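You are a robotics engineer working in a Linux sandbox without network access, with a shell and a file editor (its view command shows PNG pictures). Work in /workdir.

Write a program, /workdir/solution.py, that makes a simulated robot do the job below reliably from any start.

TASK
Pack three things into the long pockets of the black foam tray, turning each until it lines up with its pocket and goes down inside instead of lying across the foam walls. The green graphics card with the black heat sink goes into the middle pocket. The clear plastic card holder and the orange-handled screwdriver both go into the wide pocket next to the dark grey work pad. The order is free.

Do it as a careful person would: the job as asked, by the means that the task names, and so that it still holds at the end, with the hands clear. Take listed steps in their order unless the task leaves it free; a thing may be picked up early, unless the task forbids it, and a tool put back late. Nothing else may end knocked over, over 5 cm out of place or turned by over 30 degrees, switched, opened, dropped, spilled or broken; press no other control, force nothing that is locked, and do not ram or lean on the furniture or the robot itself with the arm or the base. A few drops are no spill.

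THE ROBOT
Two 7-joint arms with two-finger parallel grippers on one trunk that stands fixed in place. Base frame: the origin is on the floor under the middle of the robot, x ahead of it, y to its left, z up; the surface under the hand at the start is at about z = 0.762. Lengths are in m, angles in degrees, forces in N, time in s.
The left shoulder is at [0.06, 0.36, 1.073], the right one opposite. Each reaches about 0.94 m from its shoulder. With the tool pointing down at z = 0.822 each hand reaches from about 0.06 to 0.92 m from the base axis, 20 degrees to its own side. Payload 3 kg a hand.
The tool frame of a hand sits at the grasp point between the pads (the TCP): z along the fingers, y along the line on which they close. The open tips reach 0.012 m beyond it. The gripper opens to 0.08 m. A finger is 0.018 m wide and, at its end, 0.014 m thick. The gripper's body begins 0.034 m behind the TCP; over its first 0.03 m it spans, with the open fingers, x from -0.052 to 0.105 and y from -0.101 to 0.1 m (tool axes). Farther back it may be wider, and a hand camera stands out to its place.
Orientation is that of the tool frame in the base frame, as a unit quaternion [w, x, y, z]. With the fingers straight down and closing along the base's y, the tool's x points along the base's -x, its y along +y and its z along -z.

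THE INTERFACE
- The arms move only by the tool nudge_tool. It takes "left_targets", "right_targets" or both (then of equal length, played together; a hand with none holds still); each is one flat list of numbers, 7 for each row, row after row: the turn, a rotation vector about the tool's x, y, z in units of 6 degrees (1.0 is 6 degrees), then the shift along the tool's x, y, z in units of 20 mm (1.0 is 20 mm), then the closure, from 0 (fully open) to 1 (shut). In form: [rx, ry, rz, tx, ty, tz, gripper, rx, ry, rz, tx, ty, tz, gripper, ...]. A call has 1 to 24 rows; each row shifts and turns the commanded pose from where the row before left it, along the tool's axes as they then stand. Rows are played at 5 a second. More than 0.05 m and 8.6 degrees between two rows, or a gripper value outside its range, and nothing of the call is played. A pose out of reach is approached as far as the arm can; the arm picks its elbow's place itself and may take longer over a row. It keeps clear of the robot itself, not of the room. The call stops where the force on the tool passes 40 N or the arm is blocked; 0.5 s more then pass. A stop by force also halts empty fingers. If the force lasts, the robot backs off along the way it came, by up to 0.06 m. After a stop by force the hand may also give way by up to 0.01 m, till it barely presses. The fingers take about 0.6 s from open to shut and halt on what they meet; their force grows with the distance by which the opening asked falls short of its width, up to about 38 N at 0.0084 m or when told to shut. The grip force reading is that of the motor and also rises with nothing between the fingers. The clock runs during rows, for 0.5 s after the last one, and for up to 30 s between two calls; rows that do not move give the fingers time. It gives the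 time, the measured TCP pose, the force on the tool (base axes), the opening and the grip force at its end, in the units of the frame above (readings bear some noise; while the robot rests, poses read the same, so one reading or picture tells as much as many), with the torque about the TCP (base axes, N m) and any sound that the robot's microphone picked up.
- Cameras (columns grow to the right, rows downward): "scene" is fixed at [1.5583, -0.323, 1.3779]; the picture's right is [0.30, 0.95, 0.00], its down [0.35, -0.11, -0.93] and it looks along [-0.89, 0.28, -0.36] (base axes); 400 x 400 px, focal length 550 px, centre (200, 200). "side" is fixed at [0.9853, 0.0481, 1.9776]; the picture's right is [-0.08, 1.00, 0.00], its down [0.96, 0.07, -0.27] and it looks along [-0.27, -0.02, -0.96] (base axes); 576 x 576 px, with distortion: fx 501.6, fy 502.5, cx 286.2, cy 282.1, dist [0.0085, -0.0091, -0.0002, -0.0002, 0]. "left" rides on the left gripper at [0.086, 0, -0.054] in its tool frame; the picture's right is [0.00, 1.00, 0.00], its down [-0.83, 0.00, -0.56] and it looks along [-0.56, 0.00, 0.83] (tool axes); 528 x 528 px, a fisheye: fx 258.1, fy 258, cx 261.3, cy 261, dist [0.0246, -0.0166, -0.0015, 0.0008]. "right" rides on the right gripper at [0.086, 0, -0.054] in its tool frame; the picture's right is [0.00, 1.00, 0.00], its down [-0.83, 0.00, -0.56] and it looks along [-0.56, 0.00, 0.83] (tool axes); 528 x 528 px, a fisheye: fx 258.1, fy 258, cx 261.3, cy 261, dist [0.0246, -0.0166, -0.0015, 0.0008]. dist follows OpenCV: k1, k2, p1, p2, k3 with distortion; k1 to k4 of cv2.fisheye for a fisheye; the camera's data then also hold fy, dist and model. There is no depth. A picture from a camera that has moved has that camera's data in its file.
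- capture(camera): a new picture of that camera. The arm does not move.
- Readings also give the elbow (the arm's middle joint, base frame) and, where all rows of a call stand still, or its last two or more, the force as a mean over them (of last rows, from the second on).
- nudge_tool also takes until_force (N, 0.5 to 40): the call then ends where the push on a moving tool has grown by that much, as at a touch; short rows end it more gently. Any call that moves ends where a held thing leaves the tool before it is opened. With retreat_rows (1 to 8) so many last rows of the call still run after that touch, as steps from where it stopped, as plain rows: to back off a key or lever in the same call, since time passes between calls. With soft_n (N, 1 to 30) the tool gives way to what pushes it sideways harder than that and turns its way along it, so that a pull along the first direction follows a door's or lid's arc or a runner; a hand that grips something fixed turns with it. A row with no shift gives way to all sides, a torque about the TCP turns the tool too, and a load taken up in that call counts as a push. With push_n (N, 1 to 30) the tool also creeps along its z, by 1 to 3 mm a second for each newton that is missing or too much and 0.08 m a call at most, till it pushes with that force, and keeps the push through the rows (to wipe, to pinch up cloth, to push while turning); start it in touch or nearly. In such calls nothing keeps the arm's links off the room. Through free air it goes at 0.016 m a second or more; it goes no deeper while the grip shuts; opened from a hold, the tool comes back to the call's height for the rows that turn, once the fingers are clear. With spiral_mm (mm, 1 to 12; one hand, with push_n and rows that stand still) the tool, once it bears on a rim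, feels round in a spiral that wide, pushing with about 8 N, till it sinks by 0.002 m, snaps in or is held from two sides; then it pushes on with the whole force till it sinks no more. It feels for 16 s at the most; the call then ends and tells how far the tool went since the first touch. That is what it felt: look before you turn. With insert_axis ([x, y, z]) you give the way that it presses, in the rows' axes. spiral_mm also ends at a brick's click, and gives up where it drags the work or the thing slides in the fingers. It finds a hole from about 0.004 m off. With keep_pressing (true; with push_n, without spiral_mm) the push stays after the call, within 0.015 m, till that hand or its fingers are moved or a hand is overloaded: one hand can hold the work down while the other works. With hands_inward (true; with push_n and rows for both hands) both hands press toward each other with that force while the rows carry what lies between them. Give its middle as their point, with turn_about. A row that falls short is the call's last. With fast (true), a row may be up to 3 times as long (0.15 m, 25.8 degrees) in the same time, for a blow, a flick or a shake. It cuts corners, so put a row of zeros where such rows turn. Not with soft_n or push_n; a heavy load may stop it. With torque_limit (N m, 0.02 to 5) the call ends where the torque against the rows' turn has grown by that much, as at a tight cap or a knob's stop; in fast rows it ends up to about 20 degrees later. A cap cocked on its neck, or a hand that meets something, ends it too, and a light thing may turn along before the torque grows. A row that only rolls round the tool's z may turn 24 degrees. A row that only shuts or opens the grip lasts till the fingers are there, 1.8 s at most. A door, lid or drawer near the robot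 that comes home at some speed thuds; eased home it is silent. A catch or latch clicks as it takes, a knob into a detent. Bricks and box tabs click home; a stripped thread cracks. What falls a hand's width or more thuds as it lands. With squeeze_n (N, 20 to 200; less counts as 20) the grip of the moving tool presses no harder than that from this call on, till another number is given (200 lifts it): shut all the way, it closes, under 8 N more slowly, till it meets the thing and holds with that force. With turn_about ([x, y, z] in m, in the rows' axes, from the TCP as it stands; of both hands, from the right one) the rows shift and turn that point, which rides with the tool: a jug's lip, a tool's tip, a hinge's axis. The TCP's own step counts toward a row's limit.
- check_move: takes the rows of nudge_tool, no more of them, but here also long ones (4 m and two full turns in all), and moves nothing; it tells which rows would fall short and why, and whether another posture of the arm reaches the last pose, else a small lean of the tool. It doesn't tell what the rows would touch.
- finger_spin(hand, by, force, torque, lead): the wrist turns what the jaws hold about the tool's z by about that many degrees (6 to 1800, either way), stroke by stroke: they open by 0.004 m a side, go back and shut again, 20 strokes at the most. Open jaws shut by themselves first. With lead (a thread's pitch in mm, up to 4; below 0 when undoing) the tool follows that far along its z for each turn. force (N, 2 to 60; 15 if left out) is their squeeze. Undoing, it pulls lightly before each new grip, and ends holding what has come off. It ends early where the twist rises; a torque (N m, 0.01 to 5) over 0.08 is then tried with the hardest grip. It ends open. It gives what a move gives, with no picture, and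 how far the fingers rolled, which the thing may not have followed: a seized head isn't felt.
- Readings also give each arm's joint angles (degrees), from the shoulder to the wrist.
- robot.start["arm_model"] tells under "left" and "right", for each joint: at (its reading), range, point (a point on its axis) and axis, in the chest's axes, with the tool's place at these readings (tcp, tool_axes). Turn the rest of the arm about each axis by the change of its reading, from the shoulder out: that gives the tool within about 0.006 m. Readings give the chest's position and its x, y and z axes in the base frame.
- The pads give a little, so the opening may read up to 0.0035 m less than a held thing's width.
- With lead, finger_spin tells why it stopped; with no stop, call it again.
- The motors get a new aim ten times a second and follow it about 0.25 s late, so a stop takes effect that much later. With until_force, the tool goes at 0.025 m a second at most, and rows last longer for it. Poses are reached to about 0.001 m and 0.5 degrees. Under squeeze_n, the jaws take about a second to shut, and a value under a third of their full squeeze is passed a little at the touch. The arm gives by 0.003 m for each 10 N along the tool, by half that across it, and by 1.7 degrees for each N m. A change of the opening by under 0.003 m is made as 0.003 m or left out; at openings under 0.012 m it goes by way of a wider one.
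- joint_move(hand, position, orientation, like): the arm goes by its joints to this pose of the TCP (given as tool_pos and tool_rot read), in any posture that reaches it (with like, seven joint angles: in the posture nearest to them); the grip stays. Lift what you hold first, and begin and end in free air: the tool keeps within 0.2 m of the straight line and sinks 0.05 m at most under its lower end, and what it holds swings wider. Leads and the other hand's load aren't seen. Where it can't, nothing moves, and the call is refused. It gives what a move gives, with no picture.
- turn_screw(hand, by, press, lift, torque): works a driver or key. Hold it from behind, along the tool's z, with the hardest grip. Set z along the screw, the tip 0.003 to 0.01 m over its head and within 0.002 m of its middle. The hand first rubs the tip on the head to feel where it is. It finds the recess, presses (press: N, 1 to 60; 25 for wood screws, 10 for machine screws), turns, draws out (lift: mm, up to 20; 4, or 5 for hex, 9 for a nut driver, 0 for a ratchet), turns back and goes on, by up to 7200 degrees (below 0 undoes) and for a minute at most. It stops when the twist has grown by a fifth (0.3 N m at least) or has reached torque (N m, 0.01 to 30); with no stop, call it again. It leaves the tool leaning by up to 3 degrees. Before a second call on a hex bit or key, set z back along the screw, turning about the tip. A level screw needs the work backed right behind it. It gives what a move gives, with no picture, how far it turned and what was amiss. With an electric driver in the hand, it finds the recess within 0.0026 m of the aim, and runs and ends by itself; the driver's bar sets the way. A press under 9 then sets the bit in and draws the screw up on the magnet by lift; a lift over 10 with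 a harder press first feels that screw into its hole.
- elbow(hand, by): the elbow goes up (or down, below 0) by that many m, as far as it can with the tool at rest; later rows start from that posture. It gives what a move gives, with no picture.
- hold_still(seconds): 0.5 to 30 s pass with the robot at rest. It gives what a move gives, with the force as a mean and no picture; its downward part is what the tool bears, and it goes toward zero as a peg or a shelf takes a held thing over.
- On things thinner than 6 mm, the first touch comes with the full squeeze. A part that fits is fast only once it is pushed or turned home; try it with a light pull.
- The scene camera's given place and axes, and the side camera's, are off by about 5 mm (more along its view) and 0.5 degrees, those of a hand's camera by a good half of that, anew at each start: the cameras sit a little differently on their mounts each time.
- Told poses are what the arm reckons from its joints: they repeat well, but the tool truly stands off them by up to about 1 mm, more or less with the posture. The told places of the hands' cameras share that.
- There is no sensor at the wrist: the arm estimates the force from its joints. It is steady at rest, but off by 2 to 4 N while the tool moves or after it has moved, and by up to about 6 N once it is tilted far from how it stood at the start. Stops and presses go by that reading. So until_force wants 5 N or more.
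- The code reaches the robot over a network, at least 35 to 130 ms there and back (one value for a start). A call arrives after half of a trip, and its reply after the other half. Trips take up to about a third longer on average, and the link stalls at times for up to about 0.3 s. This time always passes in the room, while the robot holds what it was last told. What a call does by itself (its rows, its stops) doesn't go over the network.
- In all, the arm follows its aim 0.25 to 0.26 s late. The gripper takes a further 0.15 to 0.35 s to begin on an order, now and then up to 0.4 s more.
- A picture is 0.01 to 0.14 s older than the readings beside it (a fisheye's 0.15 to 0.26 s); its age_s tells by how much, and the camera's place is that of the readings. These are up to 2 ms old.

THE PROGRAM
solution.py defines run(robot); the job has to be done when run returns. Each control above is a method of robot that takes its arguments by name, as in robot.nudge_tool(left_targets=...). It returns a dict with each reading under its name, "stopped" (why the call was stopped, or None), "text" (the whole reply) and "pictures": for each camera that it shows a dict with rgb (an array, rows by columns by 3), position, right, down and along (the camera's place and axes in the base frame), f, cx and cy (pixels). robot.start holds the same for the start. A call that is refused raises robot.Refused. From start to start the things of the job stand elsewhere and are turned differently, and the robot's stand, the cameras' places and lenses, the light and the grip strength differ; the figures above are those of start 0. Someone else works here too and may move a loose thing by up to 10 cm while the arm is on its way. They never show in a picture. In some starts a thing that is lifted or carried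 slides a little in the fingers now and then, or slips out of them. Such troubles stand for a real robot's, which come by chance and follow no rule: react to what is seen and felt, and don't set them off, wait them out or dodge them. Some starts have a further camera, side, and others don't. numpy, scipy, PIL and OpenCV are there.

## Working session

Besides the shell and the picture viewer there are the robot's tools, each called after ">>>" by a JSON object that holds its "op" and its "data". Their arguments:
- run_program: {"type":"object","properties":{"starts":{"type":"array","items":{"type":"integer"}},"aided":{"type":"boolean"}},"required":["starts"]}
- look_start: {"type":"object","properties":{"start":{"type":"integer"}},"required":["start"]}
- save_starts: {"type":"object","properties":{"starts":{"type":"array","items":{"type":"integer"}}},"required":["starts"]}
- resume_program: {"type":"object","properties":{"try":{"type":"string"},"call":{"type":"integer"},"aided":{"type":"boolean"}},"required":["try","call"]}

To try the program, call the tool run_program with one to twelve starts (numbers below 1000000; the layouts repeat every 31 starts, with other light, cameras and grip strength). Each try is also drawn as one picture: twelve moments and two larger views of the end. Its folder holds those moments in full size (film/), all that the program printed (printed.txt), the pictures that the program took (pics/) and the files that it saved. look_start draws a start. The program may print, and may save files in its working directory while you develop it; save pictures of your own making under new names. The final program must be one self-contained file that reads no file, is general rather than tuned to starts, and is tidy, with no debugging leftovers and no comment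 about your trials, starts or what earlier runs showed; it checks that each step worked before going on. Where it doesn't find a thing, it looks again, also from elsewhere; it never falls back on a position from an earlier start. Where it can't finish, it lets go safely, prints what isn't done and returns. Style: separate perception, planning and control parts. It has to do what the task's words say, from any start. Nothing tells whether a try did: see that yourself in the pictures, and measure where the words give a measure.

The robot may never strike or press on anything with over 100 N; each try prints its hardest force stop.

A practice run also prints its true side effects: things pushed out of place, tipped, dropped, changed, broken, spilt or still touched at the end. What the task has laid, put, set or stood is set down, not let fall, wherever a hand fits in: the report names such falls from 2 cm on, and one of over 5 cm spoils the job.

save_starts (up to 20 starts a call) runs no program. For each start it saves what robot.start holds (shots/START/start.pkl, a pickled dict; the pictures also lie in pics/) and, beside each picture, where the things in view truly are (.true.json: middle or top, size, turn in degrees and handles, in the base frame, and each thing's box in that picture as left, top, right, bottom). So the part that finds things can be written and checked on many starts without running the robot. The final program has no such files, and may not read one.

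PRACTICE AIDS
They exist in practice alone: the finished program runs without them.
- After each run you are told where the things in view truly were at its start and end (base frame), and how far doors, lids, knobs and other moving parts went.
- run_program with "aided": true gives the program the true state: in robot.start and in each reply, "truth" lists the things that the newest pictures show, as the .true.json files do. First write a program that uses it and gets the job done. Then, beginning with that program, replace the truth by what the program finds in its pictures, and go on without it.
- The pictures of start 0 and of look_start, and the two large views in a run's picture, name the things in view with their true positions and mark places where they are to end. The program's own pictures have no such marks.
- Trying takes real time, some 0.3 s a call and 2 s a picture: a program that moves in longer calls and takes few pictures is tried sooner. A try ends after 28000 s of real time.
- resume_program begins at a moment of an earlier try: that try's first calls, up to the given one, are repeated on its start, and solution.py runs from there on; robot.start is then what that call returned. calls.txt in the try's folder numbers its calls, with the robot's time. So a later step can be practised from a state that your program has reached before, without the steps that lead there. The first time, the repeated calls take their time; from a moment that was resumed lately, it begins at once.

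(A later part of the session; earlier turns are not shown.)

```bash
cd /workdir; cat src/d_plan.py
```

```text
# ======================================================================================
# Planning
# ======================================================================================
# Choices are ranked by costs: about 1 is a slight risk, infinity rules a choice out.

BACK_OFF = shift(z=-0.06)  # from a grasp to the pose from which the hand looks at it
HAND_GAP = 0.0025  # left between the gripper and the foam when a thing is let go
REGRIP_COST = 3.0
CROWDING = np.array([np.inf, 3.0, 1.5, 0.6, 0.2, 0.05, 0.0])  # by the number of margins kept


def crowding(gaps, needed=-0.001):
    """Cost of coming near the terrain sideways."""
    return CROWDING[(gaps >= needed).sum(-1)]


class Arm:
    """Kinematics of one arm, with balls that cover its links."""
    STRAIGHTEST = np.radians(28)  # the elbow is not stretched farther

    def __init__(self, start, side):
        model, chest = start["arm_model"][side], compose(np.transpose(start["chest axes"]), start["chest position"])
        self.home, self.limits = np.radians(model["at"]), np.radians(model["range"])
        self.limits[3, 0] = self.STRAIGHTEST
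        self.pivots, self.axes = apply(chest, np.array(model["point"])), np.array(model["axis"]) @ chest[:3, :3].T
        self.axes /= np.linalg.norm(self.axes, axis=1, keepdims=True)
        self.tool = chest @ compose(Rotation.from_matrix(np.transpose(model["tool_axes"])).as_matrix(), model["tcp"])
        self.frame = np.eye(4)  # of the robot's base
        self.wrist = apply(inverse(self.tool), self.pivots[4:5])[0]
        straight = self.links(np.where(np.arange(7) == 3, self.STRAIGHTEST, self.home)[None])[0, 4]
        self.span = np.linalg.norm(apply(straight, self.pivots[4:5]) - self.pivots[1])
        self.cover(-1 if side == "left" else 1)

    def cover(self, inward):
        shoulder, upper, elbow, wrist = self.pivots[1:5]
        along = self.axes[4] * np.sign(self.axes[4] @ (wrist - elbow))
        across, down = inward * self.axes[5], self.tool[:3, 2]
        flange = self.tool[:3, 3] + self.wrist[2] * down
        balls = [(2, upper, 0.065), (3, elbow - 0.055 * self.axes[3], 0.06), (3, elbow + 0.055 * self.axes[3], 0.06),
                 (4, wrist - 0.3 * along, 0.06), (4, wrist - 0.22 * along, 0.06),
                 (4, wrist - 0.17 * along + 0.04 * across, 0.05), (4, wrist - 0.12 * along + 0.085 * across, 0.04),
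                 (4, wrist - 0.07 * along + 0.085 * across, 0.04), (4, wrist + 0.075 * across, 0.058),
                 (5, wrist, 0.055), (5, (wrist + flange) / 2, 0.05), (5, flange - 0.03 * down, 0.052),
                 (5, flange + 0.01 * down, 0.05), (6, flange + 0.055 * down, 0.047)]
        self.ball_links, self.ball_middles, radii = (np.array(column) for column in zip(*balls))
        underside = [(0, 0, -1)] + [(np.cos(a) * np.cos(dip), np.sin(a) * np.cos(dip), -np.sin(dip))
                                    for dip in (0, 0.75) for a in np.arange(8) * np.pi / 4]
        self.ball_skins = radii[:, None, None] * np.array(underside)

    @property
    def shoulder(self):
        return apply(self.frame, self.pivots[1:2])[0]

    def links(self, joints):
        """How each link has moved from the home posture: (n, 7, 4, 4)."""
        turns = Rotation.from_rotvec(((joints - self.home)[..., None] * self.axes).reshape(-1, 3))
        turns = turns.as_matrix().reshape(-1, 7, 3, 3)
        moves = compose(turns, self.pivots - (turns @ self.pivots[..., None])[..., 0])
        moves[:, 0] = self.frame @ moves[:, 0]
        for joint in range(1, 7):
            moves[:, joint] = moves[:, joint - 1] @ moves[:, joint]
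        return moves

    def solve(self, joints, tools, rounds):
        """Damped least squares from the given joints; gives the joints and whether they reach."""
        for remaining in range(rounds, -1, -1):
            links = self.links(joints)
            now = links[:, 6] @ self.tool
            error = np.hstack([(tools - now)[:, :3, 3], rotation_between(now, tools)])
            reached = np.linalg.norm(error * (1, 1, 1, 0.1, 0.1, 0.1), axis=1) < 0.0007
            if reached.all() or not remaining:
                return joints, reached
            axes = (links[..., :3, :3] @ self.axes[..., None])[..., 0]
            pivots = (links[..., :3, :3] @ self.pivots[..., None])[..., 0] + links[..., :3, 3]
            rates = np.concatenate([np.cross(axes, now[:, None, :3, 3] - pivots), axes], 2)
            step = (rates @ np.linalg.solve(rates.transpose(0, 2, 1) @ rates + 1e-4 * np.eye(6), error[..., None]))[..., 0]
            step *= np.minimum(1, 0.35 / (np.abs(step).max(1, keepdims=True) + 1e-9))
            joints = np.clip(joints + step, *self.limits.T)

    def swivel(self, joints):
        """By how many degrees the elbow is swung aside from its highest place."""
        links = self.links(joints[None])[0]
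        elbow, wrist = (apply(links[i], self.pivots[i:i + 1])[0] - self.shoulder for i in (3, 4))
        normal, level = np.cross(wrist, elbow), np.cross(wrist, (0, 0, 1))
        return np.degrees(np.arccos(min(1, normal @ level / np.linalg.norm(normal) / np.linalg.norm(level))))

    def outlook(self, tools):
        """Without solving: the spare reach at these poses, and about how the last joint stands."""
        x, y, z = ((self.shoulder - tools[..., None, :3, 3]) @ tools[..., :3, :3])[..., 0, :].T
        spare = self.span - np.hypot(np.hypot(x, y) - np.hypot(*self.wrist[:2]), z - self.wrist[2])
        roll = self.home[6] - (self.axes[6] @ self.tool[:3, 2]) * (np.arctan2(y, x) - np.arctan2(*self.wrist[1::-1]))
        return spare, self.limits[6].mean() + wrapped(roll - self.limits[6].mean())

    def strain(self, tools):
        """Cost of poses near the end of the reach or of the last joint's range."""
        spare, roll = self.outlook(tools)
        turn_left = np.degrees(np.minimum(roll - self.limits[6, 0], self.limits[6, 1] - roll))
        cost = 2 * np.maximum(0, 1 - spare / 0.02) ** 2 + 2 * np.maximum(0, 1 - turn_left / 45) ** 2
        return np.where((spare > 0) & (turn_left > 8) & (tilt(tools) < 58), cost, np.inf)

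    def crowding(self, joints, terrain):
        links = self.links(joints)[:, self.ball_links]
        middles = (links[..., :3, :3] @ self.ball_middles[..., None])[..., 0] + links[..., :3, 3]
        return 3 * crowding(terrain.gaps((middles[:, :, None] + self.ball_skins).reshape(len(joints), -1, 3)), 0.005)

    def can_follow(self, joints, way, terrain):
        """Whether the links stay clear of the terrain as the tool goes this way from these joints."""
        return np.isfinite(self.crowding(self.solve(np.tile(joints, (len(way), 1)), way, 10)[0], terrain)).all()

    def posture_cost(self, terrain, *stages):
        """Cost of the links coming near the terrain while the tool goes through these poses."""
        home_way, ways = self.tool[:3, 3] - self.pivots[1], (inverse(self.frame) @ stages[0])[:, :3, 3] - self.pivots[1]
        joints = np.tile(self.home, (len(ways), 1))
        joints[:, 0] += self.axes[0, 2] * (np.arctan2(ways[:, 1], ways[:, 0]) - np.arctan2(home_way[1], home_way[0]))
        joints[:, 6] = self.outlook(stages[0])[1]
        cost = np.zeros(len(ways))
        for tools in stages:
            joints, reached = self.solve(joints, tools, 14)
            cost = np.maximum(cost, np.where(reached, self.crowding(joints, terrain), np.inf))
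        return cost


def with_postures(arm, terrain, costs, count, *stages):
    """The costs with those of the arm's posture; all but the `count` cheapest are ruled out."""
    best = np.argsort(costs)[:count]
    best = best[np.isfinite(costs[best])]
    total = np.full(len(costs), np.inf)
    if len(best):
        total[best] = costs[best] + arm.posture_cost(terrain, *(stage[best] for stage in stages))
    return total


def plan_route(arm, joints, start, goal, points, terrain):
    """A way up, across and down for the tool and the points that ride on it.

    Gives its legs, each with whether it is well clear of everything; or None."""
    twist = rotation_between(start, goal)
    spins = (twist[2], twist[2] - 2 * np.pi * np.sign(twist[2])) if abs(twist[2]) > 0.5 else (twist[2],)
    routes, costs = [], []
    shares = np.linspace(0, 1, 29)[:, None]
    for spin, lift, pull in itertools.product(spins, (None, 0.0, 0.02, 0.05, 0.1, 0.18, 0.28), (0.0, 0.06, 0.18)):
        ends = np.array([start, goal])
        if lift is not None:
            rises = ends[:, 2, 3].max() + lift - ends[:, 2, 3]
            inward = (arm.shoulder - ends[:, :3, 3]) * (1, 1, 0)
            ends[:, :3, 3] += rises[:, None] * ((0, 0, 1) + 5 * pull * inward)
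        across = blend(ends[0], compose(turn("z", np.degrees(-spin))[:3, :3] @ goal[:3, :3], ends[1, :3, 3]), shares)
        across[:, :3, :3] = Rotation.from_rotvec(shares * (0, 0, spin)).as_matrix() @ across[:, :3, :3]
        inward = (arm.shoulder - across[14, :3, 3]) * (1, 1, 0)
        across[:, :3, 3] += pull * np.sin(np.pi * shares) * inward / np.linalg.norm(inward)
        route = np.vstack([blend(start, ends[0], np.arange(6) / 6), across, blend(ends[1], goal, np.arange(1, 7) / 6)])
        routes.append(route)
        costs.append(4 * distance_between(route[1:], route[:-1]).sum() + 0.3 * abs(spin))
    routes, costs = np.array(routes), np.array(costs)
    gaps = terrain.gaps(apply(routes, points))
    kept = (gaps >= MARGINS[TIGHT:]).sum(-1)
    start_allows = np.minimum(gaps[:, :1, 0], 0) - 0.001
    costs += np.where(gaps[..., 0] >= start_allows, (len(MARGINS) - 1 - kept) ** 1.5 * 0.2, np.inf).sum(1)
    tracked, posture = np.tile(joints, (len(routes), 1)), []
    for tools in routes.transpose(1, 0, 2, 3)[1:]:
        tracked, reached = arm.solve(tracked, tools, 4)
        posture.append(np.minimum(arm.crowding(tracked, terrain), 40))
        costs += np.where(reached, 0.3 * posture[-1], np.inf)
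    costs[(np.array(posture)[6:] >= 40).any(0)] = np.inf
    best = costs.argmin()
    if not np.isfinite(costs[best]):
        return None
    clear = (kept[best] >= ROOMY) & (np.r_[0, np.array(posture)[:, best]] < 1)
    return [(routes[best, leg], clear[leg].all()) for leg in (slice(0, 7), slice(6, 35), slice(34, 41))]


def plan_look(arms, tools_now, terrain, targets, earlier=()):
    """The arm and the tool pose for a good view of the target points, unlike the earlier ones."""
    middle = (targets.min(0) + targets.max(0)) / 2
    usual = 0.13 + 1.0 * np.linalg.norm(targets - middle, axis=1).max()
    tools, costs = [], []
    for yaw, slant, lean, factor in itertools.product(range(0, 360, 15), (10, 25, 40), (0, 15), (0.8, 1.0, 1.3)):
        eye = middle + factor * usual * (turn("z", yaw) @ turn("y", -slant))[:3, 2]
        attitude = (turn("z", yaw) @ turn("y", -lean) @ DOWN)[:3, :3]
        tools.append(compose(attitude, eye - attitude @ CAMERA_PLACE))
        costs.append(2 * abs(factor - 1) + ((slant - lean - 15) / 30) ** 2 + lean / 40
                     + sum(4 * max(0, 1 - np.linalg.norm(eye - other) / 0.15) for other in earlier))
    tools = np.array(tools)
    costs = np.array(costs) + 6 * terrain.hides(apply(tools, CAMERA_PLACE[None])[:, 0], targets).mean(1)
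    rays = apply(inverse(tools), targets) - CAMERA_PLACE
    aslant = np.degrees(np.arccos(rays @ CAMERA_AXIS / np.linalg.norm(rays, axis=-1)))
    costs += 20 * ((aslant > 42) | (rays[..., 0] < -1.1 * rays[..., 2])).mean(1)
    costs += 10 * crowding(terrain.gaps(apply(tools, hand_points(OPEN))), 0.04)
    choices = []
    for side, arm in arms.items():
        effort = distance_between(tools_now[side], tools) + degrees_between(tools_now[side], tools) / 150
        total = with_postures(arm, terrain, costs + effort + arm.strain(tools), 60, tools)
        choices.append((total.min(), side, tools[total.argmin()]))
    cost, side, tool = min(choices, key=lambda choice: choice[0])
    return (side, tool) if np.isfinite(cost) else None


def pick_costs(arm, terrain, tools, openings):
    """Cost of coming in to each of these grasp poses with the fingers open so far."""
    costs = np.maximum(arm.strain(tools), arm.strain(tools @ BACK_OFF))
    for opening in np.unique(openings):
        chosen = np.isfinite(costs) & (openings == opening)
        way_in = tools[chosen, None] @ blend(np.eye(4), BACK_OFF, (0, 0.2, 0.5, 1))
        costs[chosen] += crowding(terrain.gaps(apply(way_in, hand_points(opening))).min(1))
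    return costs


def plan_picks(arm, now, terrain, thing, pose):
    """The grasps by which an arm, whose tool is at `now`, can take the thing; cheapest first."""
    tools = pose @ np.array([grasp.pose for grasp in thing.grasps])
    costs = pick_costs(arm, terrain, tools, np.array([grasp.opening for grasp in thing.grasps]))
    costs += np.minimum(1.5, 10 * distance_between(now, tools @ BACK_OFF) + degrees_between(now, tools) / 30)
    costs = with_postures(arm, terrain, costs + [grasp.cost for grasp in thing.grasps], 200, tools @ BACK_OFF, tools)
    return [(costs[i], thing.grasps[i]) for i in np.argsort(costs) if np.isfinite(costs[i])]


@dataclass
class Placement:
    cost: float
    hover: np.ndarray  # tool pose from which the thing is lowered
    tool: np.ndarray  # tool pose at which it is let go
    pose: np.ndarray  # of the thing then
    numbers: np.ndarray = None  # those from which plan_packing made it


def plan_packing(arm, terrain, clutter, thing, held, width, earlier=None):
    """The best way to lay a thing, held at this pose in the tool, in its pocket; or None.

    Seven numbers tell a way: how far along the pocket, to which side, the thing's yaw, pitch and
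    roll, its swing between the pads, and its resting pose. They are bred from random ones."""
    attitudes = np.array([turn("z", yaw) @ rest for rest in thing.rests for yaw in (0, 180)])
    low, high = np.array([0, -1, -10, -22, -22, 0, 0]), np.array([0.25, 1, 10, 22, 22, thing.swing, len(attitudes) - 0.01])
    hand = hand_points(width + 0.004)
    fingers = finger_sections(width + 0.004).reshape(-1, 3)

    def judge(numbers):
        along, aside, *_, swing, rest = numbers.T
        poses = turn("ZYX", numbers[:, 2:5]) @ attitudes[rest.astype(int)]
        tools = poses @ inverse(turn("y", np.sign(held[0, 0]) * swing[:, None]) @ held)
        entering = np.hstack([apply(poses, thing.corners), apply(tools, fingers)])
        least, most = entering.min(1), entering.max(1)
        play = np.maximum(0, (np.ptp(thing.pocket) - (most - least)[:, 1]) / 2 - 0.005)
        moves = np.stack([0.006 + along - least[:, 0], np.mean(thing.pocket) - (least + most)[:, 1] / 2 + aside * play,
                          POCKET_FLOOR - least[:, 2]], 1)
        poses[:, :3, 3] += moves
        tools[:, :3, 3] += moves
        hopeful = arm.outlook(tools)[0] > -0.005
        numbers, poses, tools = numbers[hopeful], poses[hopeful], tools[hopeful]
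        own_gaps = terrain.gaps(apply(poses, thing.points))
        gaps = np.minimum(own_gaps, terrain.gaps(apply(tools, hand)) - HAND_GAP)
        poses, tools = raised(poses, -gaps[:, 0]), raised(tools, -gaps[:, 0])
        hovers = raised(poses @ inverse(held), FOAM_TOP + 0.02 - apply(poses, thing.corners)[..., 2].min(1))
        rests = attitudes[numbers[:, 6].astype(int)]
        fall = (apply(poses, thing.middle[None]) - apply(rests, thing.middle[None]))[:, 0, 2] - POCKET_FLOOR
        points = apply(poses, thing.points)
        perch = (points[..., 2] - terrain.above(points, TIGHT)).max(1) - POCKET_FLOOR
        covered = clutter.query(points[:, ::2, :2], distance_upper_bound=0.004)[0] < 1
        costs = ((fall / 0.025) ** 2 + np.where(fall < 0.043, 0, 50) + (perch / 0.013) ** 2 + 5 * covered.mean(1)
                 + (own_gaps - gaps)[:, 0] / 0.015 + 0.1 * crowding(gaps, gaps[:, :1] - 0.004)
                 + 4 * numbers[:, 0] + ((numbers[:, 1:6] / (2, 10, 30, 16, 45)) ** 2).sum(1)
                 + 0.7 * np.maximum(arm.strain(tools), arm.strain(hovers)) + crowding(terrain.gaps(apply(hovers, hand))))
        costs = with_postures(arm, terrain, costs, 60, hovers, tools)
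        return [Placement(costs[i], hovers[i], tools[i], poses[i], numbers[i]) for i in np.where(np.isfinite(costs))[0]]

    if earlier is None:
        numbers = RANDOM.uniform(low, high, (1500, 7))
        numbers[:, 1:5] *= RANDOM.uniform(0, 1, (1500, 4)) ** (1, 2, 0.5, 1)
    else:
        numbers = earlier.numbers + RANDOM.normal(0, 0.04, (300, 7)) * (high - low) * (np.arange(7) < 6)
    best = []
    for scatter in (0.12, 0.07, 0.04, 0.02, 0.0):
        best = sorted(best + judge(np.clip(numbers, low, high)), key=lambda placement: placement.cost)[:12]
        if not best:
            return None
        numbers = np.repeat([placement.numbers for placement in best], 300 // len(best), 0)
        numbers[:, :6] += RANDOM.normal(0, scatter, (len(numbers), 6)) * (high - low)[:6]
    return best[0] if best[0].cost < 20 else None


def is_on_bench(thing, poses):
    (near, far), (end, _) = BENCH
    x, y, z = np.moveaxis(apply(poses, thing.corners), -1, 0)
    return ((x > near + 0.03) & (x < far) & (y > end + 0.04)).all(-1) & (abs(z.min(-1) - BENCH_TOP) < 0.002)


def bench_spots(thing):
    """Poses in which a thing may be laid on the bench for a new grip."""
    (near, far), (end, _) = BENCH
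    spots = pose_grid(grid((near + 0.08, far - 0.07), (end + 0.1, 0.35), 0.04, BENCH_TOP), thing.rests[:1],
                      np.arange(0, 360, 20)).astype(float)
    return spots[is_on_bench(thing, spots)]


def laying_costs(arm, terrain, thing, spots, held, width):
    """Cost of laying the thing, held at this pose in the tool, at each of the spots."""
    tools = spots @ inverse(held)
    return (pick_costs(arm, terrain, tools, np.full(len(spots), min(OPEN, width + 0.02)))
            + 10 * crowding(terrain.gaps(apply(spots, thing.points)), -0.003))


def plan_laying(arm, terrain, thing, held, width, near):
    """A way to lay a held thing on the bench, as near as may be to the pose `near`; or None."""
    spots = np.vstack([bench_spots(thing), near[None]]) if is_on_bench(thing, near) else bench_spots(thing)
    tools = raised(spots @ inverse(held), 0.001)
    costs = (laying_costs(arm, terrain, thing, spots, held, width)
             + 40 * distance_between(near, spots) + degrees_between(near, spots) / 15)
    costs = with_postures(arm, terrain, costs, 60, tools @ BACK_OFF, tools)
    best = costs.argmin()
    return Placement(costs[best], tools[best] @ BACK_OFF, tools[best], spots[best]) if np.isfinite(costs[best]) else None


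def plan_descent(terrain, placement, held, width):
    """Tool poses from the hover to the release: down, then the swing between the pads, if any."""
    unswung, shares = placement.pose @ inverse(held), np.linspace(0, 1, 25)
    way = np.vstack([blend(placement.hover, unswung, shares), blend(unswung, placement.tool, shares[2::2])])
    return raised(way, np.clip(HAND_GAP - terrain.gaps(apply(way, hand_points(width)))[:, 0], 0.0005, 0.03))


@dataclass
class Transfer:
    """Take the thing by this grasp and pack it or, with a spot, lay it there for a new grip."""
    cost: float
    side: str
    grasp: Grasp
    placement: Placement = None
    spot: np.ndarray = None


def plan_transfer(arms, tools_now, terrain, clutter, thing, pose, packings):
    """The best next move for a thing that lies at this pose, or None.

    packings: a store of the placements already worked out for it on this terrain."""
    def packing(side, grasp):
        key = side, grasp.squared.tobytes()
        if key not in packings:
            packings[key] = plan_packing(arms[side], terrain, clutter, thing, inverse(grasp.squared), grasp.width)
        return packings[key]

    def distinct(ranked, count):
        first = {}
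        for cost, grasp in ranked:
            first.setdefault(grasp.squared.tobytes(), (cost, grasp))
        return list(first.values())[:count]

    picks = {side: distinct(plan_picks(arm, tools_now[side], terrain, thing, pose), 8) for side, arm in arms.items()}
    choices = [Transfer(cost + packing(side, grasp).cost, side, grasp, packing(side, grasp))
               for side in arms for cost, grasp in picks[side] if packing(side, grasp)]
    if min((choice.cost for choice in choices), default=np.inf) > REGRIP_COST + 2:
        spots = bench_spots(thing)
        onward = np.full(len(spots), np.inf)
        plain = distinct(sorted(((grasp.cost, grasp) for grasp in thing.grasps), key=lambda pair: pair[0]), 10)
        for (side, arm), (cost, grasp) in itertools.product(arms.items(), plain):
            if packing(side, grasp):
                onward = np.minimum(onward, cost + packing(side, grasp).cost + pick_costs(
                    arm, terrain, spots @ grasp.pose, np.full(len(spots), grasp.opening)))
        onward += 3 * distance_between(pose, spots) + degrees_between(pose, spots) / 200
        spots, onward = spots[np.argsort(onward)[:300]], np.sort(onward)[:300]
        for side, arm in arms.items():
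            for cost, grasp in picks[side]:
                tools = spots @ grasp.squared
                costs = onward + laying_costs(arm, terrain, thing, spots, inverse(grasp.squared), grasp.width)
                costs = with_postures(arm, terrain, costs, 30, tools)
                choices.append(Transfer(cost + costs.min() + REGRIP_COST, side, grasp, spot=spots[costs.argmin()]))
    best = min(choices, key=lambda choice: choice.cost, default=None)
    return best if best and np.isfinite(best.cost) else None
```

```bash
cd /workdir; cat src/e_ctrl.py
```

```text
# ======================================================================================
# Control
# ======================================================================================

class Trouble(Exception):
    """A step did not go as planned."""


def paced(way, metres, degrees, gentle_end=0.0):
    """Poses along a way, one for each row: at most so far apart, and closer toward both ends."""
    efforts = np.maximum(distance_between(way[:-1], way[1:]) / metres, degrees_between(way[:-1], way[1:]) / degrees)
    marks = np.r_[0, np.cumsum(efforts + 1e-9)]
    stops, left = [], marks[-1]
    while left > 0.01:
        stops.append(marks[-1] - left)
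        left -= min(1.0, 0.35 * len(stops), 0.3 + 0.35 * max(0.0, left - gentle_end / metres))
    stops = np.array(stops[1:] + [marks[-1]])
    after = np.clip(np.searchsorted(marks, stops), 1, len(marks) - 1)
    return blend(way[after - 1], way[after], (stops - marks[after - 1]) / (marks[after] - marks[after - 1]))


class Hand:
    """One arm with its gripper and camera."""

    def __init__(self, robot, readings, side):
        self.robot, self.readings, self.side = robot, readings, side
        self.arm = Arm(robot.start, side)
        self.closure = 0.0
        self.gripped = None  # width of what it holds
        self.parked = False
        self.told_mount = inverse(self.pose) @ self.camera_pose(robot.start["pictures"][side])
        self.mount = find_mount(robot.start["pictures"][side], self.told_mount)

    def reading(self, name):
        return np.array(self.readings[f"{self.side}_{name}"], float)

    @property
    def pose(self):
        attitude = Rotation.from_quat(np.roll(self.reading("tool_rot"), -1)).as_matrix()
        return self.arm.frame @ compose(attitude, self.reading("tool_pos"))

    @property
    def width(self):
        return float(self.reading("width"))

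    @property
    def joints(self):
        return np.radians(self.reading("joint angles"))

    def camera_pose(self, picture):
        axes = np.transpose([picture[name] for name in ("right", "down", "along")])
        return self.arm.frame @ compose(Rotation.from_matrix(axes).as_matrix(), picture["position"])

    def view(self, picture):
        tool = self.camera_pose(picture) @ inverse(self.told_mount)
        return View(picture, tool @ self.mount, tool, self.width).mask_hand()

    def look(self):
        return self.view(self.robot.capture(camera=self.side)["pictures"][self.side])

    def take(self, control, **arguments):
        """Use one of the robot's controls and keep its readings; gives why it stopped, or None."""
        try:
            self.readings.update(control(**arguments))
        except self.robot.Refused as refusal:
            raise Trouble(f"a move was refused: {refusal}") from refusal
        if self.gripped and self.width < self.gripped / 3:
            self.gripped = None
            raise Trouble("it has left the fingers")
        return self.readings["stopped"]

    def play(self, poses, **options):
        """Go through the poses, a row for each; gives why the robot stopped, or None."""
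        self.parked = False
        for first in range(0, len(poses), 24):
            chain = np.vstack([self.pose[None], poses[first:first + 24]])
            moves = inverse(chain[:-1]) @ chain[1:]
            turns = np.degrees(Rotation.from_matrix(moves[:, :3, :3]).as_rotvec())
            rows = np.c_[turns / 6, moves[:, :3, 3] / 0.02, np.full(len(moves), self.closure)]
            options[f"{self.side}_targets"] = rows.ravel().tolist()
            stopped = self.take(self.robot.nudge_tool, **options)
            if stopped:
                return stopped
        return None

    def glide(self, way):
        """Go along a way through free air."""
        poses = paced(np.vstack([self.pose[None], way]), *((0.03, 6) if self.gripped else (0.04, 7)))
        stopped = self.play(np.vstack([poses, poses[-1:]]))
        if stopped or distance_between(self.pose, way[-1]) > 0.01:
            raise Trouble(f"the {self.side} hand did not get through: {stopped or 'out of reach'}")

    def creep(self, way, gentle_end=0.0, force=7):
        """Go slowly along a way till its end or a touch; gives how far from its end the tool stays.

        A stop well short of the end is tried once more, since the force reading is a rough one."""
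        for _ in range(2):
            stopped = self.play(paced(np.vstack([self.pose[None], way]), 0.005, 2, gentle_end), until_force=force)
            if not stopped or "blocked" in stopped or distance_between(self.pose, way[-1]) < 0.012:
                break
            passed = np.argmin(distance_between(self.pose, way) + degrees_between(self.pose, way) / 400)
            way = way[min(len(way) - 1, passed + 1):]
        return distance_between(self.pose, way[-1])

    def raise_elbow(self):
        """Undo the sideways drift of the elbow that long moves of the tool bring about."""
        if self.arm.swivel(self.joints) > 12:
            self.take(self.robot.elbow, hand=self.side, by=0.2)

    def open(self, width):
        self.gripped, self.closure = None, float(np.clip(1 - width / OPEN, 0, 1))
        if abs(self.width - width) > 0.002:
            self.play(self.pose[None])

    def grip(self, width):
        """Shut the fingers; whether they have met something of about this width."""
        self.closure = 1.0
        self.play(self.pose[None])
        self.gripped = self.width if abs(self.width - width) < 0.006 else None
        return self.gripped is not None


class Packer:
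    """Does the job, and keeps what is known about where the things lie."""

    def __init__(self, robot):
        readings = dict(robot.start)
        self.hands = {side: Hand(robot, readings, side) for side in ("left", "right")}
        self.arms = {side: hand.arm for side, hand in self.hands.items()}
        self.things = [graphics_card(), screwdriver(), card_holder()]
        self.poses = {}  # where each thing was last seen or is expected
        self.seen = set()  # the things whose pose a picture has borne out since they were last handled
        self.clutter = None
        self.first_pictures = robot.start["pictures"]

    # ---- knowledge

    def terrain(self, without=None):
        return Terrain([(thing, pose) for thing, pose in self.poses.items() if thing is not without])

    def terrain_under(self, thing):
        """The terrain with those things that were laid down before this one."""
        return Terrain(itertools.takewhile(lambda lying: lying[0] is not thing, self.poses.items()))

    def tools(self):
        return {side: hand.pose for side, hand in self.hands.items()}

    def rebase(self, tray, views):
        """Make the frame in which all is reckoned that of the tray, just found at this pose."""
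        change = inverse(tray)
        for arm in self.arms.values():
            arm.frame = change @ arm.frame
        for view in views:
            view.camera, view.tool = change @ view.camera, change @ view.tool
        self.poses = {thing: change @ pose for thing, pose in self.poses.items()}

    def sight(self, thing, views, everywhere=False):
        """Find a thing in the views, about where it is expected or everywhere; whether it shows."""
        terrain, expected = self.terrain_under(thing), self.poses.get(thing)
        area = WORK_AREA if everywhere or expected is None else expected[:2, 3:] + (-0.14, 0.14)
        pose, score = best_fit(thing, views, terrain, guess_lying(thing, views, terrain, *area))
        if expected is not None:
            near = best_fit(thing, views, terrain, [expected])
            if near[1] > max(THING_SEEN, score - 0.1):
                pose, score = near
        if score < THING_SEEN:
            return False
        self.poses[thing] = pose
        self.seen.add(thing)
        return True

    def is_done(self, thing):
        return thing in self.seen and is_packed(thing, self.poses[thing])

    # ---- moving about

    def travel(self, hand, goal, load=None, held=None):
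        """Take a hand, and what it holds, to a pose in free air."""
        points = hand_points(hand.width)
        if load:
            points = np.vstack([points, apply(held, load.points)])
        route = plan_route(hand.arm, hand.joints, hand.pose, goal, points, self.terrain(load))
        if route is None:
            raise Trouble(f"there is no free way for the {hand.side} hand")
        for way, clear in route:
            if distance_between(way[0], way[-1]) < 0.0005 and degrees_between(way[0], way[-1]) < 0.3:
                continue
            if clear:
                hand.glide(way[1:])
            elif hand.creep(way[1:]) > 0.004:
                raise Trouble(f"the {hand.side} hand has touched something on its way")
        hand.raise_elbow()

    def park(self, hand):
        if not hand.parked:
            self.travel(hand, hand.arm.frame @ shift(0.33, 0.45 if hand.side == "left" else -0.42, 1.16) @ DOWN)
            hand.parked = True

    def hand_for_work(self, side):
        """The hand on that side, once the other one is out of its way."""
        self.park(self.hands["left" if side == "right" else "right"])
        return self.hands[side]

    def look_at(self, targets, earlier=()):
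        """A view of the target points, from elsewhere than the earlier views."""
        choice = plan_look(self.arms, self.tools(), self.terrain(), targets, [view.camera[:3, 3] for view in earlier])
        if choice is None:
            raise Trouble("no hand can get a view")
        hand = self.hand_for_work(choice[0])
        self.travel(hand, choice[1])
        hand.open(OPEN)
        return hand.look()

    # ---- finding

    def survey(self):
        """Find the tray, the things and what already lies in the pockets."""
        views = [hand.view(self.first_pictures[side]) for side, hand in self.hands.items()]
        tray = find_tray(views)
        for change in (shift(z=0.07), shift(-0.08, 0, 0.03), shift(0.12)):
            if tray is None:
                for hand in self.hands.values():
                    hand.creep((change @ hand.pose)[None])
                views = [hand.look() for hand in self.hands.values()]
                tray = find_tray(views)
        if tray is None:
            raise Trouble("the tray is not to be seen")
        self.rebase(tray, views)
        for thing in self.things:
            self.sight(thing, views)
        views = []
        for _ in range(3):
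            views.append(self.look_at(POCKET_FLOORS, views))
            tray = tray_offset(views[-1], 0.006, 0.006)
            if tray is not None:
                self.rebase(tray, views)
                self.clutter = cKDTree(find_clutter(views[-1])[:, :2])
                return
        raise Trouble("the pockets are not to be seen from close by")

    def search(self, thing):
        """Look for a thing from several places, first where it is expected, till it shows."""
        views = []
        stretches = [grid(*stretch) for stretch in SEARCH_STRETCHES]
        if thing in self.poses:
            expected = self.poses[thing]
            stretches.sort(key=lambda points: np.linalg.norm(points - expected[:3, 3], axis=1).min())
            stretches = [raised_points(apply(expected, thing.corners))] * 2 + stretches
        for targets in stretches:
            try:
                views.append(self.look_at(targets, views))
            except Trouble:
                continue
            if self.sight(thing, views[-1:], everywhere=len(views) > 1):
                return True
        return False

    # ---- handling

    def close_in(self, thing):
        """Bring a hand just above the thing, for a grasp planned on a look from about there."""
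        terrain, packings, looked_from = self.terrain(thing), {}, None
        for _ in range(5):
            transfer = plan_transfer(self.arms, self.tools(), terrain, self.clutter, thing, self.poses[thing], packings)
            self.seen.discard(thing)
            if transfer is None:
                raise Trouble("no hand can take it as it lies")
            hand, hover = self.hand_for_work(transfer.side), self.poses[thing] @ transfer.grasp.pose @ BACK_OFF
            self.travel(hand, hover)
            hand.open(transfer.grasp.opening)
            if looked_from is not None and distance_between(looked_from, hover) < 0.025 and degrees_between(looked_from, hover) < 17:
                return hand, transfer
            if not self.sight(thing, [hand.look()]):
                raise Trouble("it is no longer where it was")
            looked_from = hand.pose
        raise Trouble("its place is not sure")

    def pick(self, hand, thing, grasp):
        """Go in, shut the fingers on the thing and lift it."""
        tool = self.poses[thing] @ grasp.pose
        short = hand.creep(blend(tool @ BACK_OFF, tool, np.linspace(0.1, 1, 12)), gentle_end=0.005)
        taken = short < 0.004 and hand.grip(grasp.width)
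        if not taken:
            hand.open(grasp.opening)
        lifted = hand.creep(blend(hand.pose, tool @ BACK_OFF, np.linspace(0.1, 1, 10))) < 0.01
        if not taken:
            raise Trouble("the fingers have not got it")
        if not lifted:
            raise Trouble("it is caught on something")

    def check_held(self, hand, thing, held, view):
        """The thing's pose in the tool as the view shows it."""
        fits = [fit_held(thing, view, held, slide, degrees) for slide, degrees in ((0.0006, 1), (0.003, 6), (0.006, 20))]
        held, score = max(fits, key=lambda fit: fit[1] + 0.05 * (fit is fits[0]))
        if score < HELD_SEEN:
            raise Trouble("it does not sit in the fingers as it should")
        return held

    def put(self, hand, thing, held, placement, spot):
        """Carry a held thing to its pocket or, without a placement there, to a spot on the bench."""
        terrain = self.terrain(thing)
        for attempt in range(5):
            view = hand.look()
            held = self.check_held(hand, thing, held, view)
            over_pocket = attempt > 0 and placement is not None
            view.mask(apply(held, thing.points))
            if over_pocket and (tray := tray_offset(view, 0.0, 0.002)) is not None:
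                self.rebase(tray, [view])
            if placement is not None:
                placement = (plan_packing(hand.arm, terrain, self.clutter, thing, held, hand.gripped, placement)
                             or plan_packing(hand.arm, terrain, self.clutter, thing, held, hand.gripped))
            chosen = placement or plan_laying(hand.arm, terrain, thing, held, hand.gripped, spot)
            if chosen is None:
                raise Trouble("there is no place for it")
            try:
                self.travel(hand, chosen.hover, thing, held)
                if placement is not None and not over_pocket:
                    continue
                descent = plan_descent(terrain, chosen, held, hand.gripped)
                if not hand.arm.can_follow(hand.joints, descent[::6], terrain):
                    raise Trouble("the arm would touch something")
                short = hand.creep(descent, gentle_end=0.006)
            finally:
                del self.poses[thing]
                self.poses[thing] = hand.pose @ held
            if short < 0.012:
                self.let_go(hand, chosen.hover)
                self.poses[thing] = chosen.pose
                return
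            hand.creep(descent[:1])
        raise Trouble("it does not go down")

    def let_go(self, hand, hover):
        """Open as far as there is room, and draw the fingers out toward the hover pose."""
        widths = np.minimum(hand.gripped + np.array([0.022, 0.014, 0.01]), OPEN)
        fingers = np.array([finger_sections(width).reshape(-1, 3) for width in widths])
        roomy = BARE_STATION.gaps(apply(hand.pose, fingers))[:, 1] > -0.002
        hand.open(widths[roomy.argmax()] if roomy.any() else hand.gripped + 0.007)
        hand.creep(compose(hand.pose[:3, :3], hover[:3, 3])[None], force=14)

    def free_hands(self, thing):
        """Set down whatever a hand still holds, right under it, and lift the hands off the work."""
        for hand in self.hands.values():
            try:
                if hand.gripped:
                    hover = hand.pose
                    hand.creep(raised(hover, BENCH_TOP - hover[2, 3])[None])
                    self.let_go(hand, hover)
                elif hand.closure == 1.0:
                    hand.open(0.03)
            except Trouble:
                pass
            rise = FOAM_TOP + 0.03 - hand.pose[2, 3]
            if rise > 0 and BARE_STATION.gaps(apply(hand.pose, hand_points(hand.width)))[-1] < 0.02:
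                hand.creep(raised(hand.pose, rise)[None])

    def pack(self, thing):
        """Move a thing, by as many grips as it takes, till it is seen in its pocket."""
        for _ in range(9):
            try:
                if thing not in self.seen and not self.search(thing):
                    print(f"The {thing.name} is not to be found.")
                    return
                if self.is_done(thing):
                    return
                hand, transfer = self.close_in(thing)
                spot = self.poses[thing] if transfer.spot is None else transfer.spot
                self.pick(hand, thing, transfer.grasp)
                self.put(hand, thing, inverse(transfer.grasp.squared), transfer.placement, spot)
                hand.open(OPEN)
                self.sight(thing, [hand.look()])
            except Trouble as trouble:
                print(f"Trouble with the {thing.name}: {trouble}.")
                self.free_hands(thing)

    def run(self):
        self.survey()
        for _ in range(3):
            for thing in self.things:
                self.pack(thing)
            view = self.look_at(POCKET_FLOORS)
            for thing in self.things:
                self.sight(thing, [view])
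            if all(self.is_done(thing) for thing in self.things):
                return


def raised_points(points):
    return points + (0, 0, 0.005)


POCKET_FLOORS = np.vstack([grid((0.03, 0.27), (low + 0.02, high - 0.02), 0.04, POCKET_FLOOR + 0.005)
                           for low, high in (WIDE_POCKET, MIDDLE_POCKET)])
SEARCH_STRETCHES = [((-0.3, -0.05), (-0.1, 0.2), 0.05, BENCH_TOP + 0.01), ((-0.3, -0.05), (0.2, 0.5), 0.05, BENCH_TOP + 0.01),
                    ((-0.3, -0.05), (0.5, 0.7), 0.05, BENCH_TOP + 0.01), ((0.0, 0.3), (-0.2, 0.14), 0.05, FOAM_TOP),
                    ((0.03, 0.3), (-0.17, -0.11), 0.03, POCKET_FLOOR + 0.01), ((0.03, 0.3), (-0.03, 0.03), 0.03, POCKET_FLOOR + 0.01),
                    ((-0.02, 0.05), (0.12, 0.45), 0.05, PAD_TOP + 0.01)]
HELD_SEEN = 0.2


def run(robot):
    packer = Packer(robot)
    try:
        packer.run()
    except Trouble as trouble:
        print(f"Stopped: {trouble}.")
    for hand in packer.hands.values():
        try:
            packer.park(hand)
        except Trouble as trouble:
            print(f"Could not draw back: {trouble}.")
    left = [thing.name for thing in packer.things if not packer.is_done(thing)]
    print(f"Not packed: {', '.join(left)}." if left else "All three things are packed.")
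```

```bash
cd /workdir; cat dev/lg.py dev/ed.py dev/k1.py; ls dev; ls runs/009_start21; cat runs/009_start21/trace.txt | cut -c1-260
```

```text
from t1 import *
import cam,glob
np.set_printoptions(precision=2,suppress=True,linewidth=170)
TH={t.name:t for t in (graphics_card(),screwdriver(),card_holder())}
def rundir(n):
    n=str(n); r,_,st=n.partition('.')
    return glob.glob(f'/workdir/runs/{int(r):03d}_start{st or "*"}')[0]
def load(n): return pickle.load(open(rundir(n)+'/log.pkl','rb'))
def V(e): return View(e['picture'],e['camera'],e['tool'],e['width']).mask_hand()
def desc(p): return f"{(p[:3,3]*1000).round(1)} ypr{Rotation.from_matrix(p[:3,:3]).as_euler('ZYX',degrees=True).round(1)}"
def err(a,b):
    d=inverse(b)@a; return np.r_[d[:3,3]*1000,np.degrees(Rotation.from_matrix(d[:3,:3]).as_rotvec())]
def show(e,k=1.5,mark=True,fits=None,crop=None):
    v=V(e); im=cv2.resize(e['picture']['rgb'],None,fx=k,fy=k,interpolation=cv2.INTER_CUBIC)
    if fits is None:
        fits=[(n,f[0]) for n,f in e.get('fits',{}).items() if f[0] is not None]
        if 'held' in e: fits.append((e['held'][0],e['tool']@e['held'][1]))
    if mark:
        for n,p in fits: im=draw(v,TH[n].outline,p,k,im)
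    return im[:int(440*k)]
def sheet(ims,cols=3):
    while len(ims)%cols: ims.append(ims[0]*0)
    cam.save('m.png',np.vstack([np.hstack(ims[i:i+cols]) for i in range(0,len(ims),cols)]))
if __name__=='__main__':
    ims=[]
    for a in sys.argv[1:]:
        r,ids=a.split(':'); L=load(r)
        for i in ids.split(','):
            im=show(L[int(i.rstrip('n'))],1.25,not i.endswith('n')); cv2.putText(im,f'{r}:{i}',(5,20),0,.6,(255,255,0),1); ims.append(im)
    sheet(ims,min(3,len(ims)))
def sub(f,*pairs):
    f='/workdir/'+f; s=open(f).read()
    for a,b in pairs:
        assert a in s,(f,a)
        s=s.replace(a,b)
    open(f,'w').write(s)
def between(f,a,b,new):
    f='/workdir/'+f; s=open(f).read(); i=s.index(a); j=s.index(b,i); open(f,'w').write(s[:i]+new+s[j:])
from lg import *
import re
st=pickle.load(open('/workdir/shots/6/start.pkl','rb'))
arm=Arm(st,'right'); print(np.degrees(arm.limits).T)
def panel_dist(arm,q):
    links=arm.links(q[None])[:,arm.ball_links]; m=((links[...,:3,:3]@arm.ball_middles[...,None])[...,0]+links[...,:3,3])[0]
    r=-arm.ball_skins[:,0,2]
    lo,hi=np.array([0.015,-0.30,0.7]),np.array([0.375,-0.26,1.095])
    d=np.linalg.norm(np.maximum(0,np.maximum(lo-m,m-hi)),axis=1)-r
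    return d,m
for run,i,z in (('8.6',19,.8749),('8.11',19,.86),('8.8',7,.835),('8.4',5,.833),('8.6',3,.8319)):
    L=load(run); e=L[i]; arm=Arm(pickle.load(open(f'/workdir/shots/{run[2:]}/start.pkl','rb')),'right'); arm.frame=e['frame']
    line=[l for l in open(rundir(run)+'/trace.txt') if f'look: #{i} ' in l][0]
    q=np.radians(eval(re.search(r'q (\[.*?\])',line).group(1)))
    t=e['tool'].copy(); t[2,3]=z
    q1,ok=arm.solve(q[None],t[None],20); d,m=panel_dist(arm,q1[0]); print(run,np.degrees(q1[0]).round(),ok,(d*1000).round(),m[d.argmin()])
    for q3 in (30,15,0,-15,-30):
        q=q1.copy()
        for k in range(30):
            q[0,2]+=np.clip(np.radians(q3)-q[0,2],-.1,.1); q,ok=arm.solve(q,t[None],6)
        d,m=panel_dist(arm,q[0]); print('    ',np.degrees(q[0]).round(),ok,round(d.min()*1000),d.argmin())
base.py
cam.py
e1.py
ed.py
feas.py
feas2.py
footer.py
g1.py
k1.py
kin.py
lg.py
m.png
m0.py
m1.py
m2.png
m2.py
mont.py
outl.py
p1.py
p2.py
p3.py
rows.pkl
s1.py
s2.py
s3.py
side0.png
side1.png
summ.py
t1.py
t2.py
t3.py
v1.py
v2.py
v3.py
v4.py
va.pkl
vb.pkl
calls.txt
film
film.png
log.pkl
pics
printed.txt
solution.py
trace.txt
[0s c0] find_tray: [658.6, -166.3, 0.0] ypr[-45.1, 0.0, 0.0] (2.4)
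[0s c0] sight: graphics card True [-210.5, 104.3, 762.0] ypr[1.4, 0.0, 0.0] [0.44, 0.37, 0.34, 0.27, 0.37, 0.13, 0.45, 0.39] (2.7)
[0s c0] sight: screwdriver True [109.9, 132.1, 873.1] ypr[-12.4, 2.5, 0.0] [0.48, 0.49, 0.48, 0.31, 0.26, 0.27, 0.49, 0.49] (1.8)
[0s c0] sight: card holder True [-148.2, 215.7, 762.0] ypr[13.2, 0.0, 0.0] [0.6, 0.6, 0.41, 0.4, 0.41, 0.6, 0.6, 0.6] (2.4)
[13s] elbow left pred [6.0, -54.0, -17.0, 148.0, -14.0, 85.0, -3.0] real [6.0, -54.0, -17.0, 148.0, -14.0, 85.0, -3.0] sw 24 -> [-1.0, -53.0, -12.0, 148.0, -10.0, 84.0, -7.0] sw 18 dt 1.0 moved 0.2
[20s c6] look: #0 right tool [114.6, -83.5, 988.8] ypr[15.1, -0.3, 0.0] q [-2.0, 18.0, 7.0, 108.0, -3.0, 55.0, 37.0] (0.0)
[20s c6] tray_offset: [-0.0, -1.2, 0.0] ypr[-0.3, 0.0, 0.0] sc 0.68 (0.1)
[20s c6] plan_transfer: right cost 3.8 grasp [45.0, -3.0, 18.0] ypr[0.0, 8.0, 0.0] open 0.062 spot None (2.2)
[27s c9] look: #1 right tool [-159.2, 102.7, 839.0] ypr[1.8, 7.9, 0.1] q [22.0, 41.0, 12.0, 95.0, -0.0, 47.0, 75.0] (0.0)
[27s c9] sight: graphics card True [-212.3, 102.7, 762.0] ypr[0.1, 0.0, 0.0] [0.54, 0.28, 0.55, 0.29, 0.29, 0.18, 0.54, 0.54, 0.54, 0.54] (0.6)
[27s c9] plan_transfer: right cost 2.4 grasp [45.0, -3.0, 18.0] ypr[0.0, 8.0, 0.0] open 0.062 spot None (0.3)
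[33s c11] creep: short 0.7 F [0.5, 0.0, 0.9] (0.0)
[34s c12] grip: True w 0.0456 (0.0)
[38s c14] look: #2 right tool [-160.8, 99.7, 838.8] ypr[-0.2, 7.6, 0.1] q [22.0, 40.0, 13.0, 97.0, -1.0, 46.0, 78.0] (0.0)
[38s c14] check_held: graphics card change [-0.9, 0.9, 0.2] ypr[0.0, -0.9, 0.0] [0.58, 0.58, 0.58] w 0.0456 (0.2)
[50s c19] look: #3 right tool [41.7, -140.2, 924.4] ypr[-178.9, -5.8, 0.0] q [-21.0, 12.0, 27.0, 128.0, -1.0, 46.0, -129.0] (0.0)
[50s c19] check_held: graphics card change [-0.2, -0.2, -1.3] ypr[0.0, -0.1, 0.0] [0.57, 0.48, 0.48] w 0.0456 (0.2)
[50s c19] tray_offset: None (0.0)
[56s c22] plan_descent: cost 1.6 thing [85.4, -146.0, 798.0] ypr[-178.8, -15.3, -0.0] tool [47.7, -143.1, 826.1] ypr[-178.8, -6.3, -0.0] swing 0 (0.0)
Trouble with the graphics card: the arm would touch something.
   stop c23: in row 22 (right hand): the force on the tool changed by as much as was  F [0.8, -1.4, -2.3] w 0.0456 z 0.8264
   stop c24: in row 3 (right hand): the force on the tool changed by as much as was a F [-2.5, 2.7, 0.9] w 0.0456 z 0.8243
[62s c24] creep: short 62.3 F [-2.5, 2.7, 0.9] (0.0)
[68s c26] creep: short 0.8 F [0.1, -0.2, 0.3] (0.0)
[82s c32] look: #4 right tool [93.2, -147.1, 1050.8] ypr[135.2, -0.1, 0.1] q [-25.0, 3.0, 27.0, 118.0, -2.0, 59.0, -86.0] (0.0)
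[82s c32] sight: graphics card True [84.9, -140.1, 782.6] ypr[-178.4, -1.9, 3.0] [0.59, 0.37, 0.42, 0.28, 0.2, 0.33, 0.63, 0.43, 0.53, 0.63, 0.59] (0.6)
[82s c32] plan_transfer: None (3.6)
Trouble with the screwdriver: no hand can take it as it lies.
[90s] elbow right pred [-10.0, 43.0, 23.0, 65.0, -4.0, 66.0, -52.0] real [-11.0, 44.0, 25.0, 64.0, -6.0, 66.0, -51.0] sw 18 -> [-1.0, 42.0, 8.0, 64.0, 7.0, 66.0, -57.0] sw 6 dt 1.3 moved 0.6
[91s c35] look: #5 right tool [190.6, 62.8, 1044.2] ypr[105.0, -14.9, 0.0] q [-1.0, 42.0, 8.0, 64.0, 7.0, 66.0, -57.0] (0.0)
[91s c35] sight: screwdriver True [107.2, 133.9, 873.1] ypr[-2.2, 2.5, -0.0] [0.92, 0.92, 0.49, 0.53, 0.44, 0.49, 0.92, 0.92, 0.92, 0.92] (0.6)
[91s c35] plan_transfer: right cost 7.8 grasp [-42.0, 0.0, 3.0] ypr[-173.1, 15.0, -4.1] open 0.06 spot None (6.2)
[104s c39] look: #6 right tool [51.8, 132.7, 936.5] ypr[-175.4, 12.7, -4.4] q [10.0, 44.0, 14.0, 78.0, -24.0, 52.0, -107.0] (0.0)
[104s c39] sight: screwdriver True [105.7, 132.1, 873.1] ypr[-2.5, 2.5, -0.0] [0.71, 0.71, 0.41, 0.2, 0.25, 0.71, 0.67, 0.69, 0.71, 0.7] (0.5)
[104s c39] plan_transfer: right cost 5.4 grasp [-42.0, 0.0, 3.0] ypr[-173.1, 15.0, -4.1] open 0.06 spot None (2.3)
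[116s c43] creep: short 0.9 F [0.2, 0.5, 0.8] (0.0)
[117s c44] grip: True w 0.0327 (0.0)
[120s c46] look: #7 right tool [50.2, 131.3, 936.8] ypr[-175.4, 12.4, -4.2] q [9.0, 43.0, 15.0, 78.0, -24.0, 52.0, -106.0] (0.0)
[120s c46] check_held: screwdriver change [1.4, 1.0, 7.0] ypr[10.3, 11.1, -2.9] [0.1, 0.13, 0.52] w 0.0327 (0.1)
[133s c51] look: #8 right tool [239.6, 0.2, 925.9] ypr[10.0, -5.1, -0.8] q [10.0, 48.0, -11.0, 70.0, 5.0, 59.0, 36.0] (0.0)
[133s c51] check_held: screwdriver change [0.4, 0.9, 1.5] ypr[-0.7, 0.8, -0.1] [0.57, 0.51, 0.53] w 0.0327 (0.2)
[133s c51] tray_offset: [0.0, 1.0, 0.0] ypr[0.0, 0.0, 0.0] sc 0.42 (0.1)
[134s c52] plan_descent: cost 0.5 thing [196.7, 3.2, 808.6] ypr[178.6, 8.8, -3.7] tool [239.1, 0.4, 826.5] ypr[9.1, -6.5, -0.3] swing 1 (0.0)
[141s c54] creep: short 0.2 F [-0.7, -0.8, -0.3] (0.0)
[147s c56] creep: short 0.5 F [-1.2, -0.1, -0.4] (0.0)
[148s c58] look: #9 right tool [238.1, -0.2, 925.5] ypr[9.1, -6.6, -0.2] q [10.0, 46.0, -11.0, 72.0, 4.0, 57.0, 37.0] (0.0)
[148s c58] sight: screwdriver True [194.3, -16.2, 792.6] ypr[171.2, 2.5, 0.0] [0.75, 0.36, 0.39, 0.5, 0.75, 0.3, 0.76, 0.75, 0.72, 0.76, 0.3] (0.5)
[148s c58] plan_transfer: right cost 5.0 grasp [-29.0, -8.0, 35.0] ypr[90.0, -8.0, 0.0] open 0.045 spot None (2.8)
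[159s c62] look: #10 right tool [-172.5, 194.9, 857.5] ypr[103.3, -7.9, 0.2] q [26.0, 50.0, 13.0, 78.0, -9.0, 46.0, -18.0] (0.0)
[159s c62] sight: card holder True [-149.9, 215.9, 762.0] ypr[13.0, 0.0, 0.0] [0.73, 0.72, 0.36, 0.72, 0.74, 0.17, 0.74, 0.74, 0.73, 0.74] (0.6)
[159s c62] plan_transfer: right cost 3.5 grasp [-29.0, -8.0, 35.0] ypr[90.0, -8.0, 0.0] open 0.045 spot None (0.4)
[164s c64] creep: short 0.9 F [-0.1, -0.5, 0.9] (0.0)
[166s c65] grip: True w 0.0194 (0.0)
[170s c67] look: #11 right tool [-172.9, 194.6, 856.8] ypr[102.7, -8.2, 0.2] q [26.0, 50.0, 13.0, 78.0, -9.0, 46.0, -17.0] (0.0)
[170s c67] check_held: card holder change [1.4, 0.3, 0.9] ypr[-0.0, -0.6, -0.0] [0.36, 0.36, 0.22] w 0.0194 (0.2)
[175s c70] look: #12 right tool [50.6, -6.7, 924.1] ypr[83.7, 0.6, 3.1] q [6.0, 27.0, 8.0, 103.0, -2.0, 52.0, -24.0] (0.0)
[175s c70] check_held: card holder change [0.5, -0.0, -0.4] ypr[0.0, 0.6, -0.0] [0.52, 0.39, 0.51] w 0.0194 (0.2)
[175s c70] tray_offset: None (0.1)
[177s c71] plan_descent: cost 3.1 thing [75.3, -9.6, 793.5] ypr[-6.6, 2.4, -6.0] tool [48.1, -8.9, 830.9] ypr[83.3, -2.0, 2.4] swing 0 (0.0)
   stop c72: in row 23 (right hand): the force on the tool changed by as much as was  F [-1.6, 0.5, 2.0] w 0.0194 z 0.8373
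[182s c72] creep: short 5.9 F [-1.6, 0.5, 2.0] (0.0)
[187s c74] creep: short 1.0 F [-0.1, -0.5, -0.6] (0.0)
[189s c76] look: #13 right tool [50.2, -8.6, 919.8] ypr[83.8, -2.0, 2.2] q [5.0, 26.0, 8.0, 106.0, -1.0, 47.0, -25.0] (0.0)
[189s c76] sight: card holder True [71.6, -3.8, 788.8] ypr[-6.8, -6.1, -1.0] [0.45, 0.49, 0.38, 0.44, 0.33, 0.25, 0.77, 0.78, 0.51, 0.77, 0.78] (0.6)
[193s c78] look: #14 right tool [183.2, -80.8, 988.7] ypr[164.9, -0.1, 0.2] q [-14.0, 26.0, 17.0, 96.0, -9.0, 60.0, -114.0] (0.0)
[193s c78] sight: graphics card True [80.1, -141.7, 777.0] ypr[-178.3, 0.0, 0.0] [0.68, 0.21, 0.68, 0.34, 0.3, 0.12, 0.69, 0.69, 0.68, 0.69] (0.5)
[193s c78] sight: screwdriver True [194.1, -12.8, 792.6] ypr[170.3, 2.5, 0.0] [0.51, 0.27, 0.38, 0.3, 0.23, 0.24, 0.57, 0.4, 0.56, 0.56] (0.4)
[193s c78] sight: card holder True [67.4, -2.7, 787.7] ypr[-7.3, -8.8, 0.3] [0.52, 0.3, 0.42, 0.45, 0.3, 0.28, 0.6, 0.58, 0.51, 0.6, 0.6] (0.5)
[202s] elbow right pred [-37.0, -56.0, 17.0, 149.0, 14.0, 86.0, -28.0] real [-36.0, -56.0, 16.0, 150.0, 14.0, 85.0, -28.0] sw 25 -> [-30.0, -55.0, 12.0, 150.0, 10.0, 84.0, -24.0] sw 19 dt 1.0 moved 0.2
All three things are packed.
time 202.7 calls 81 cpu 40
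```

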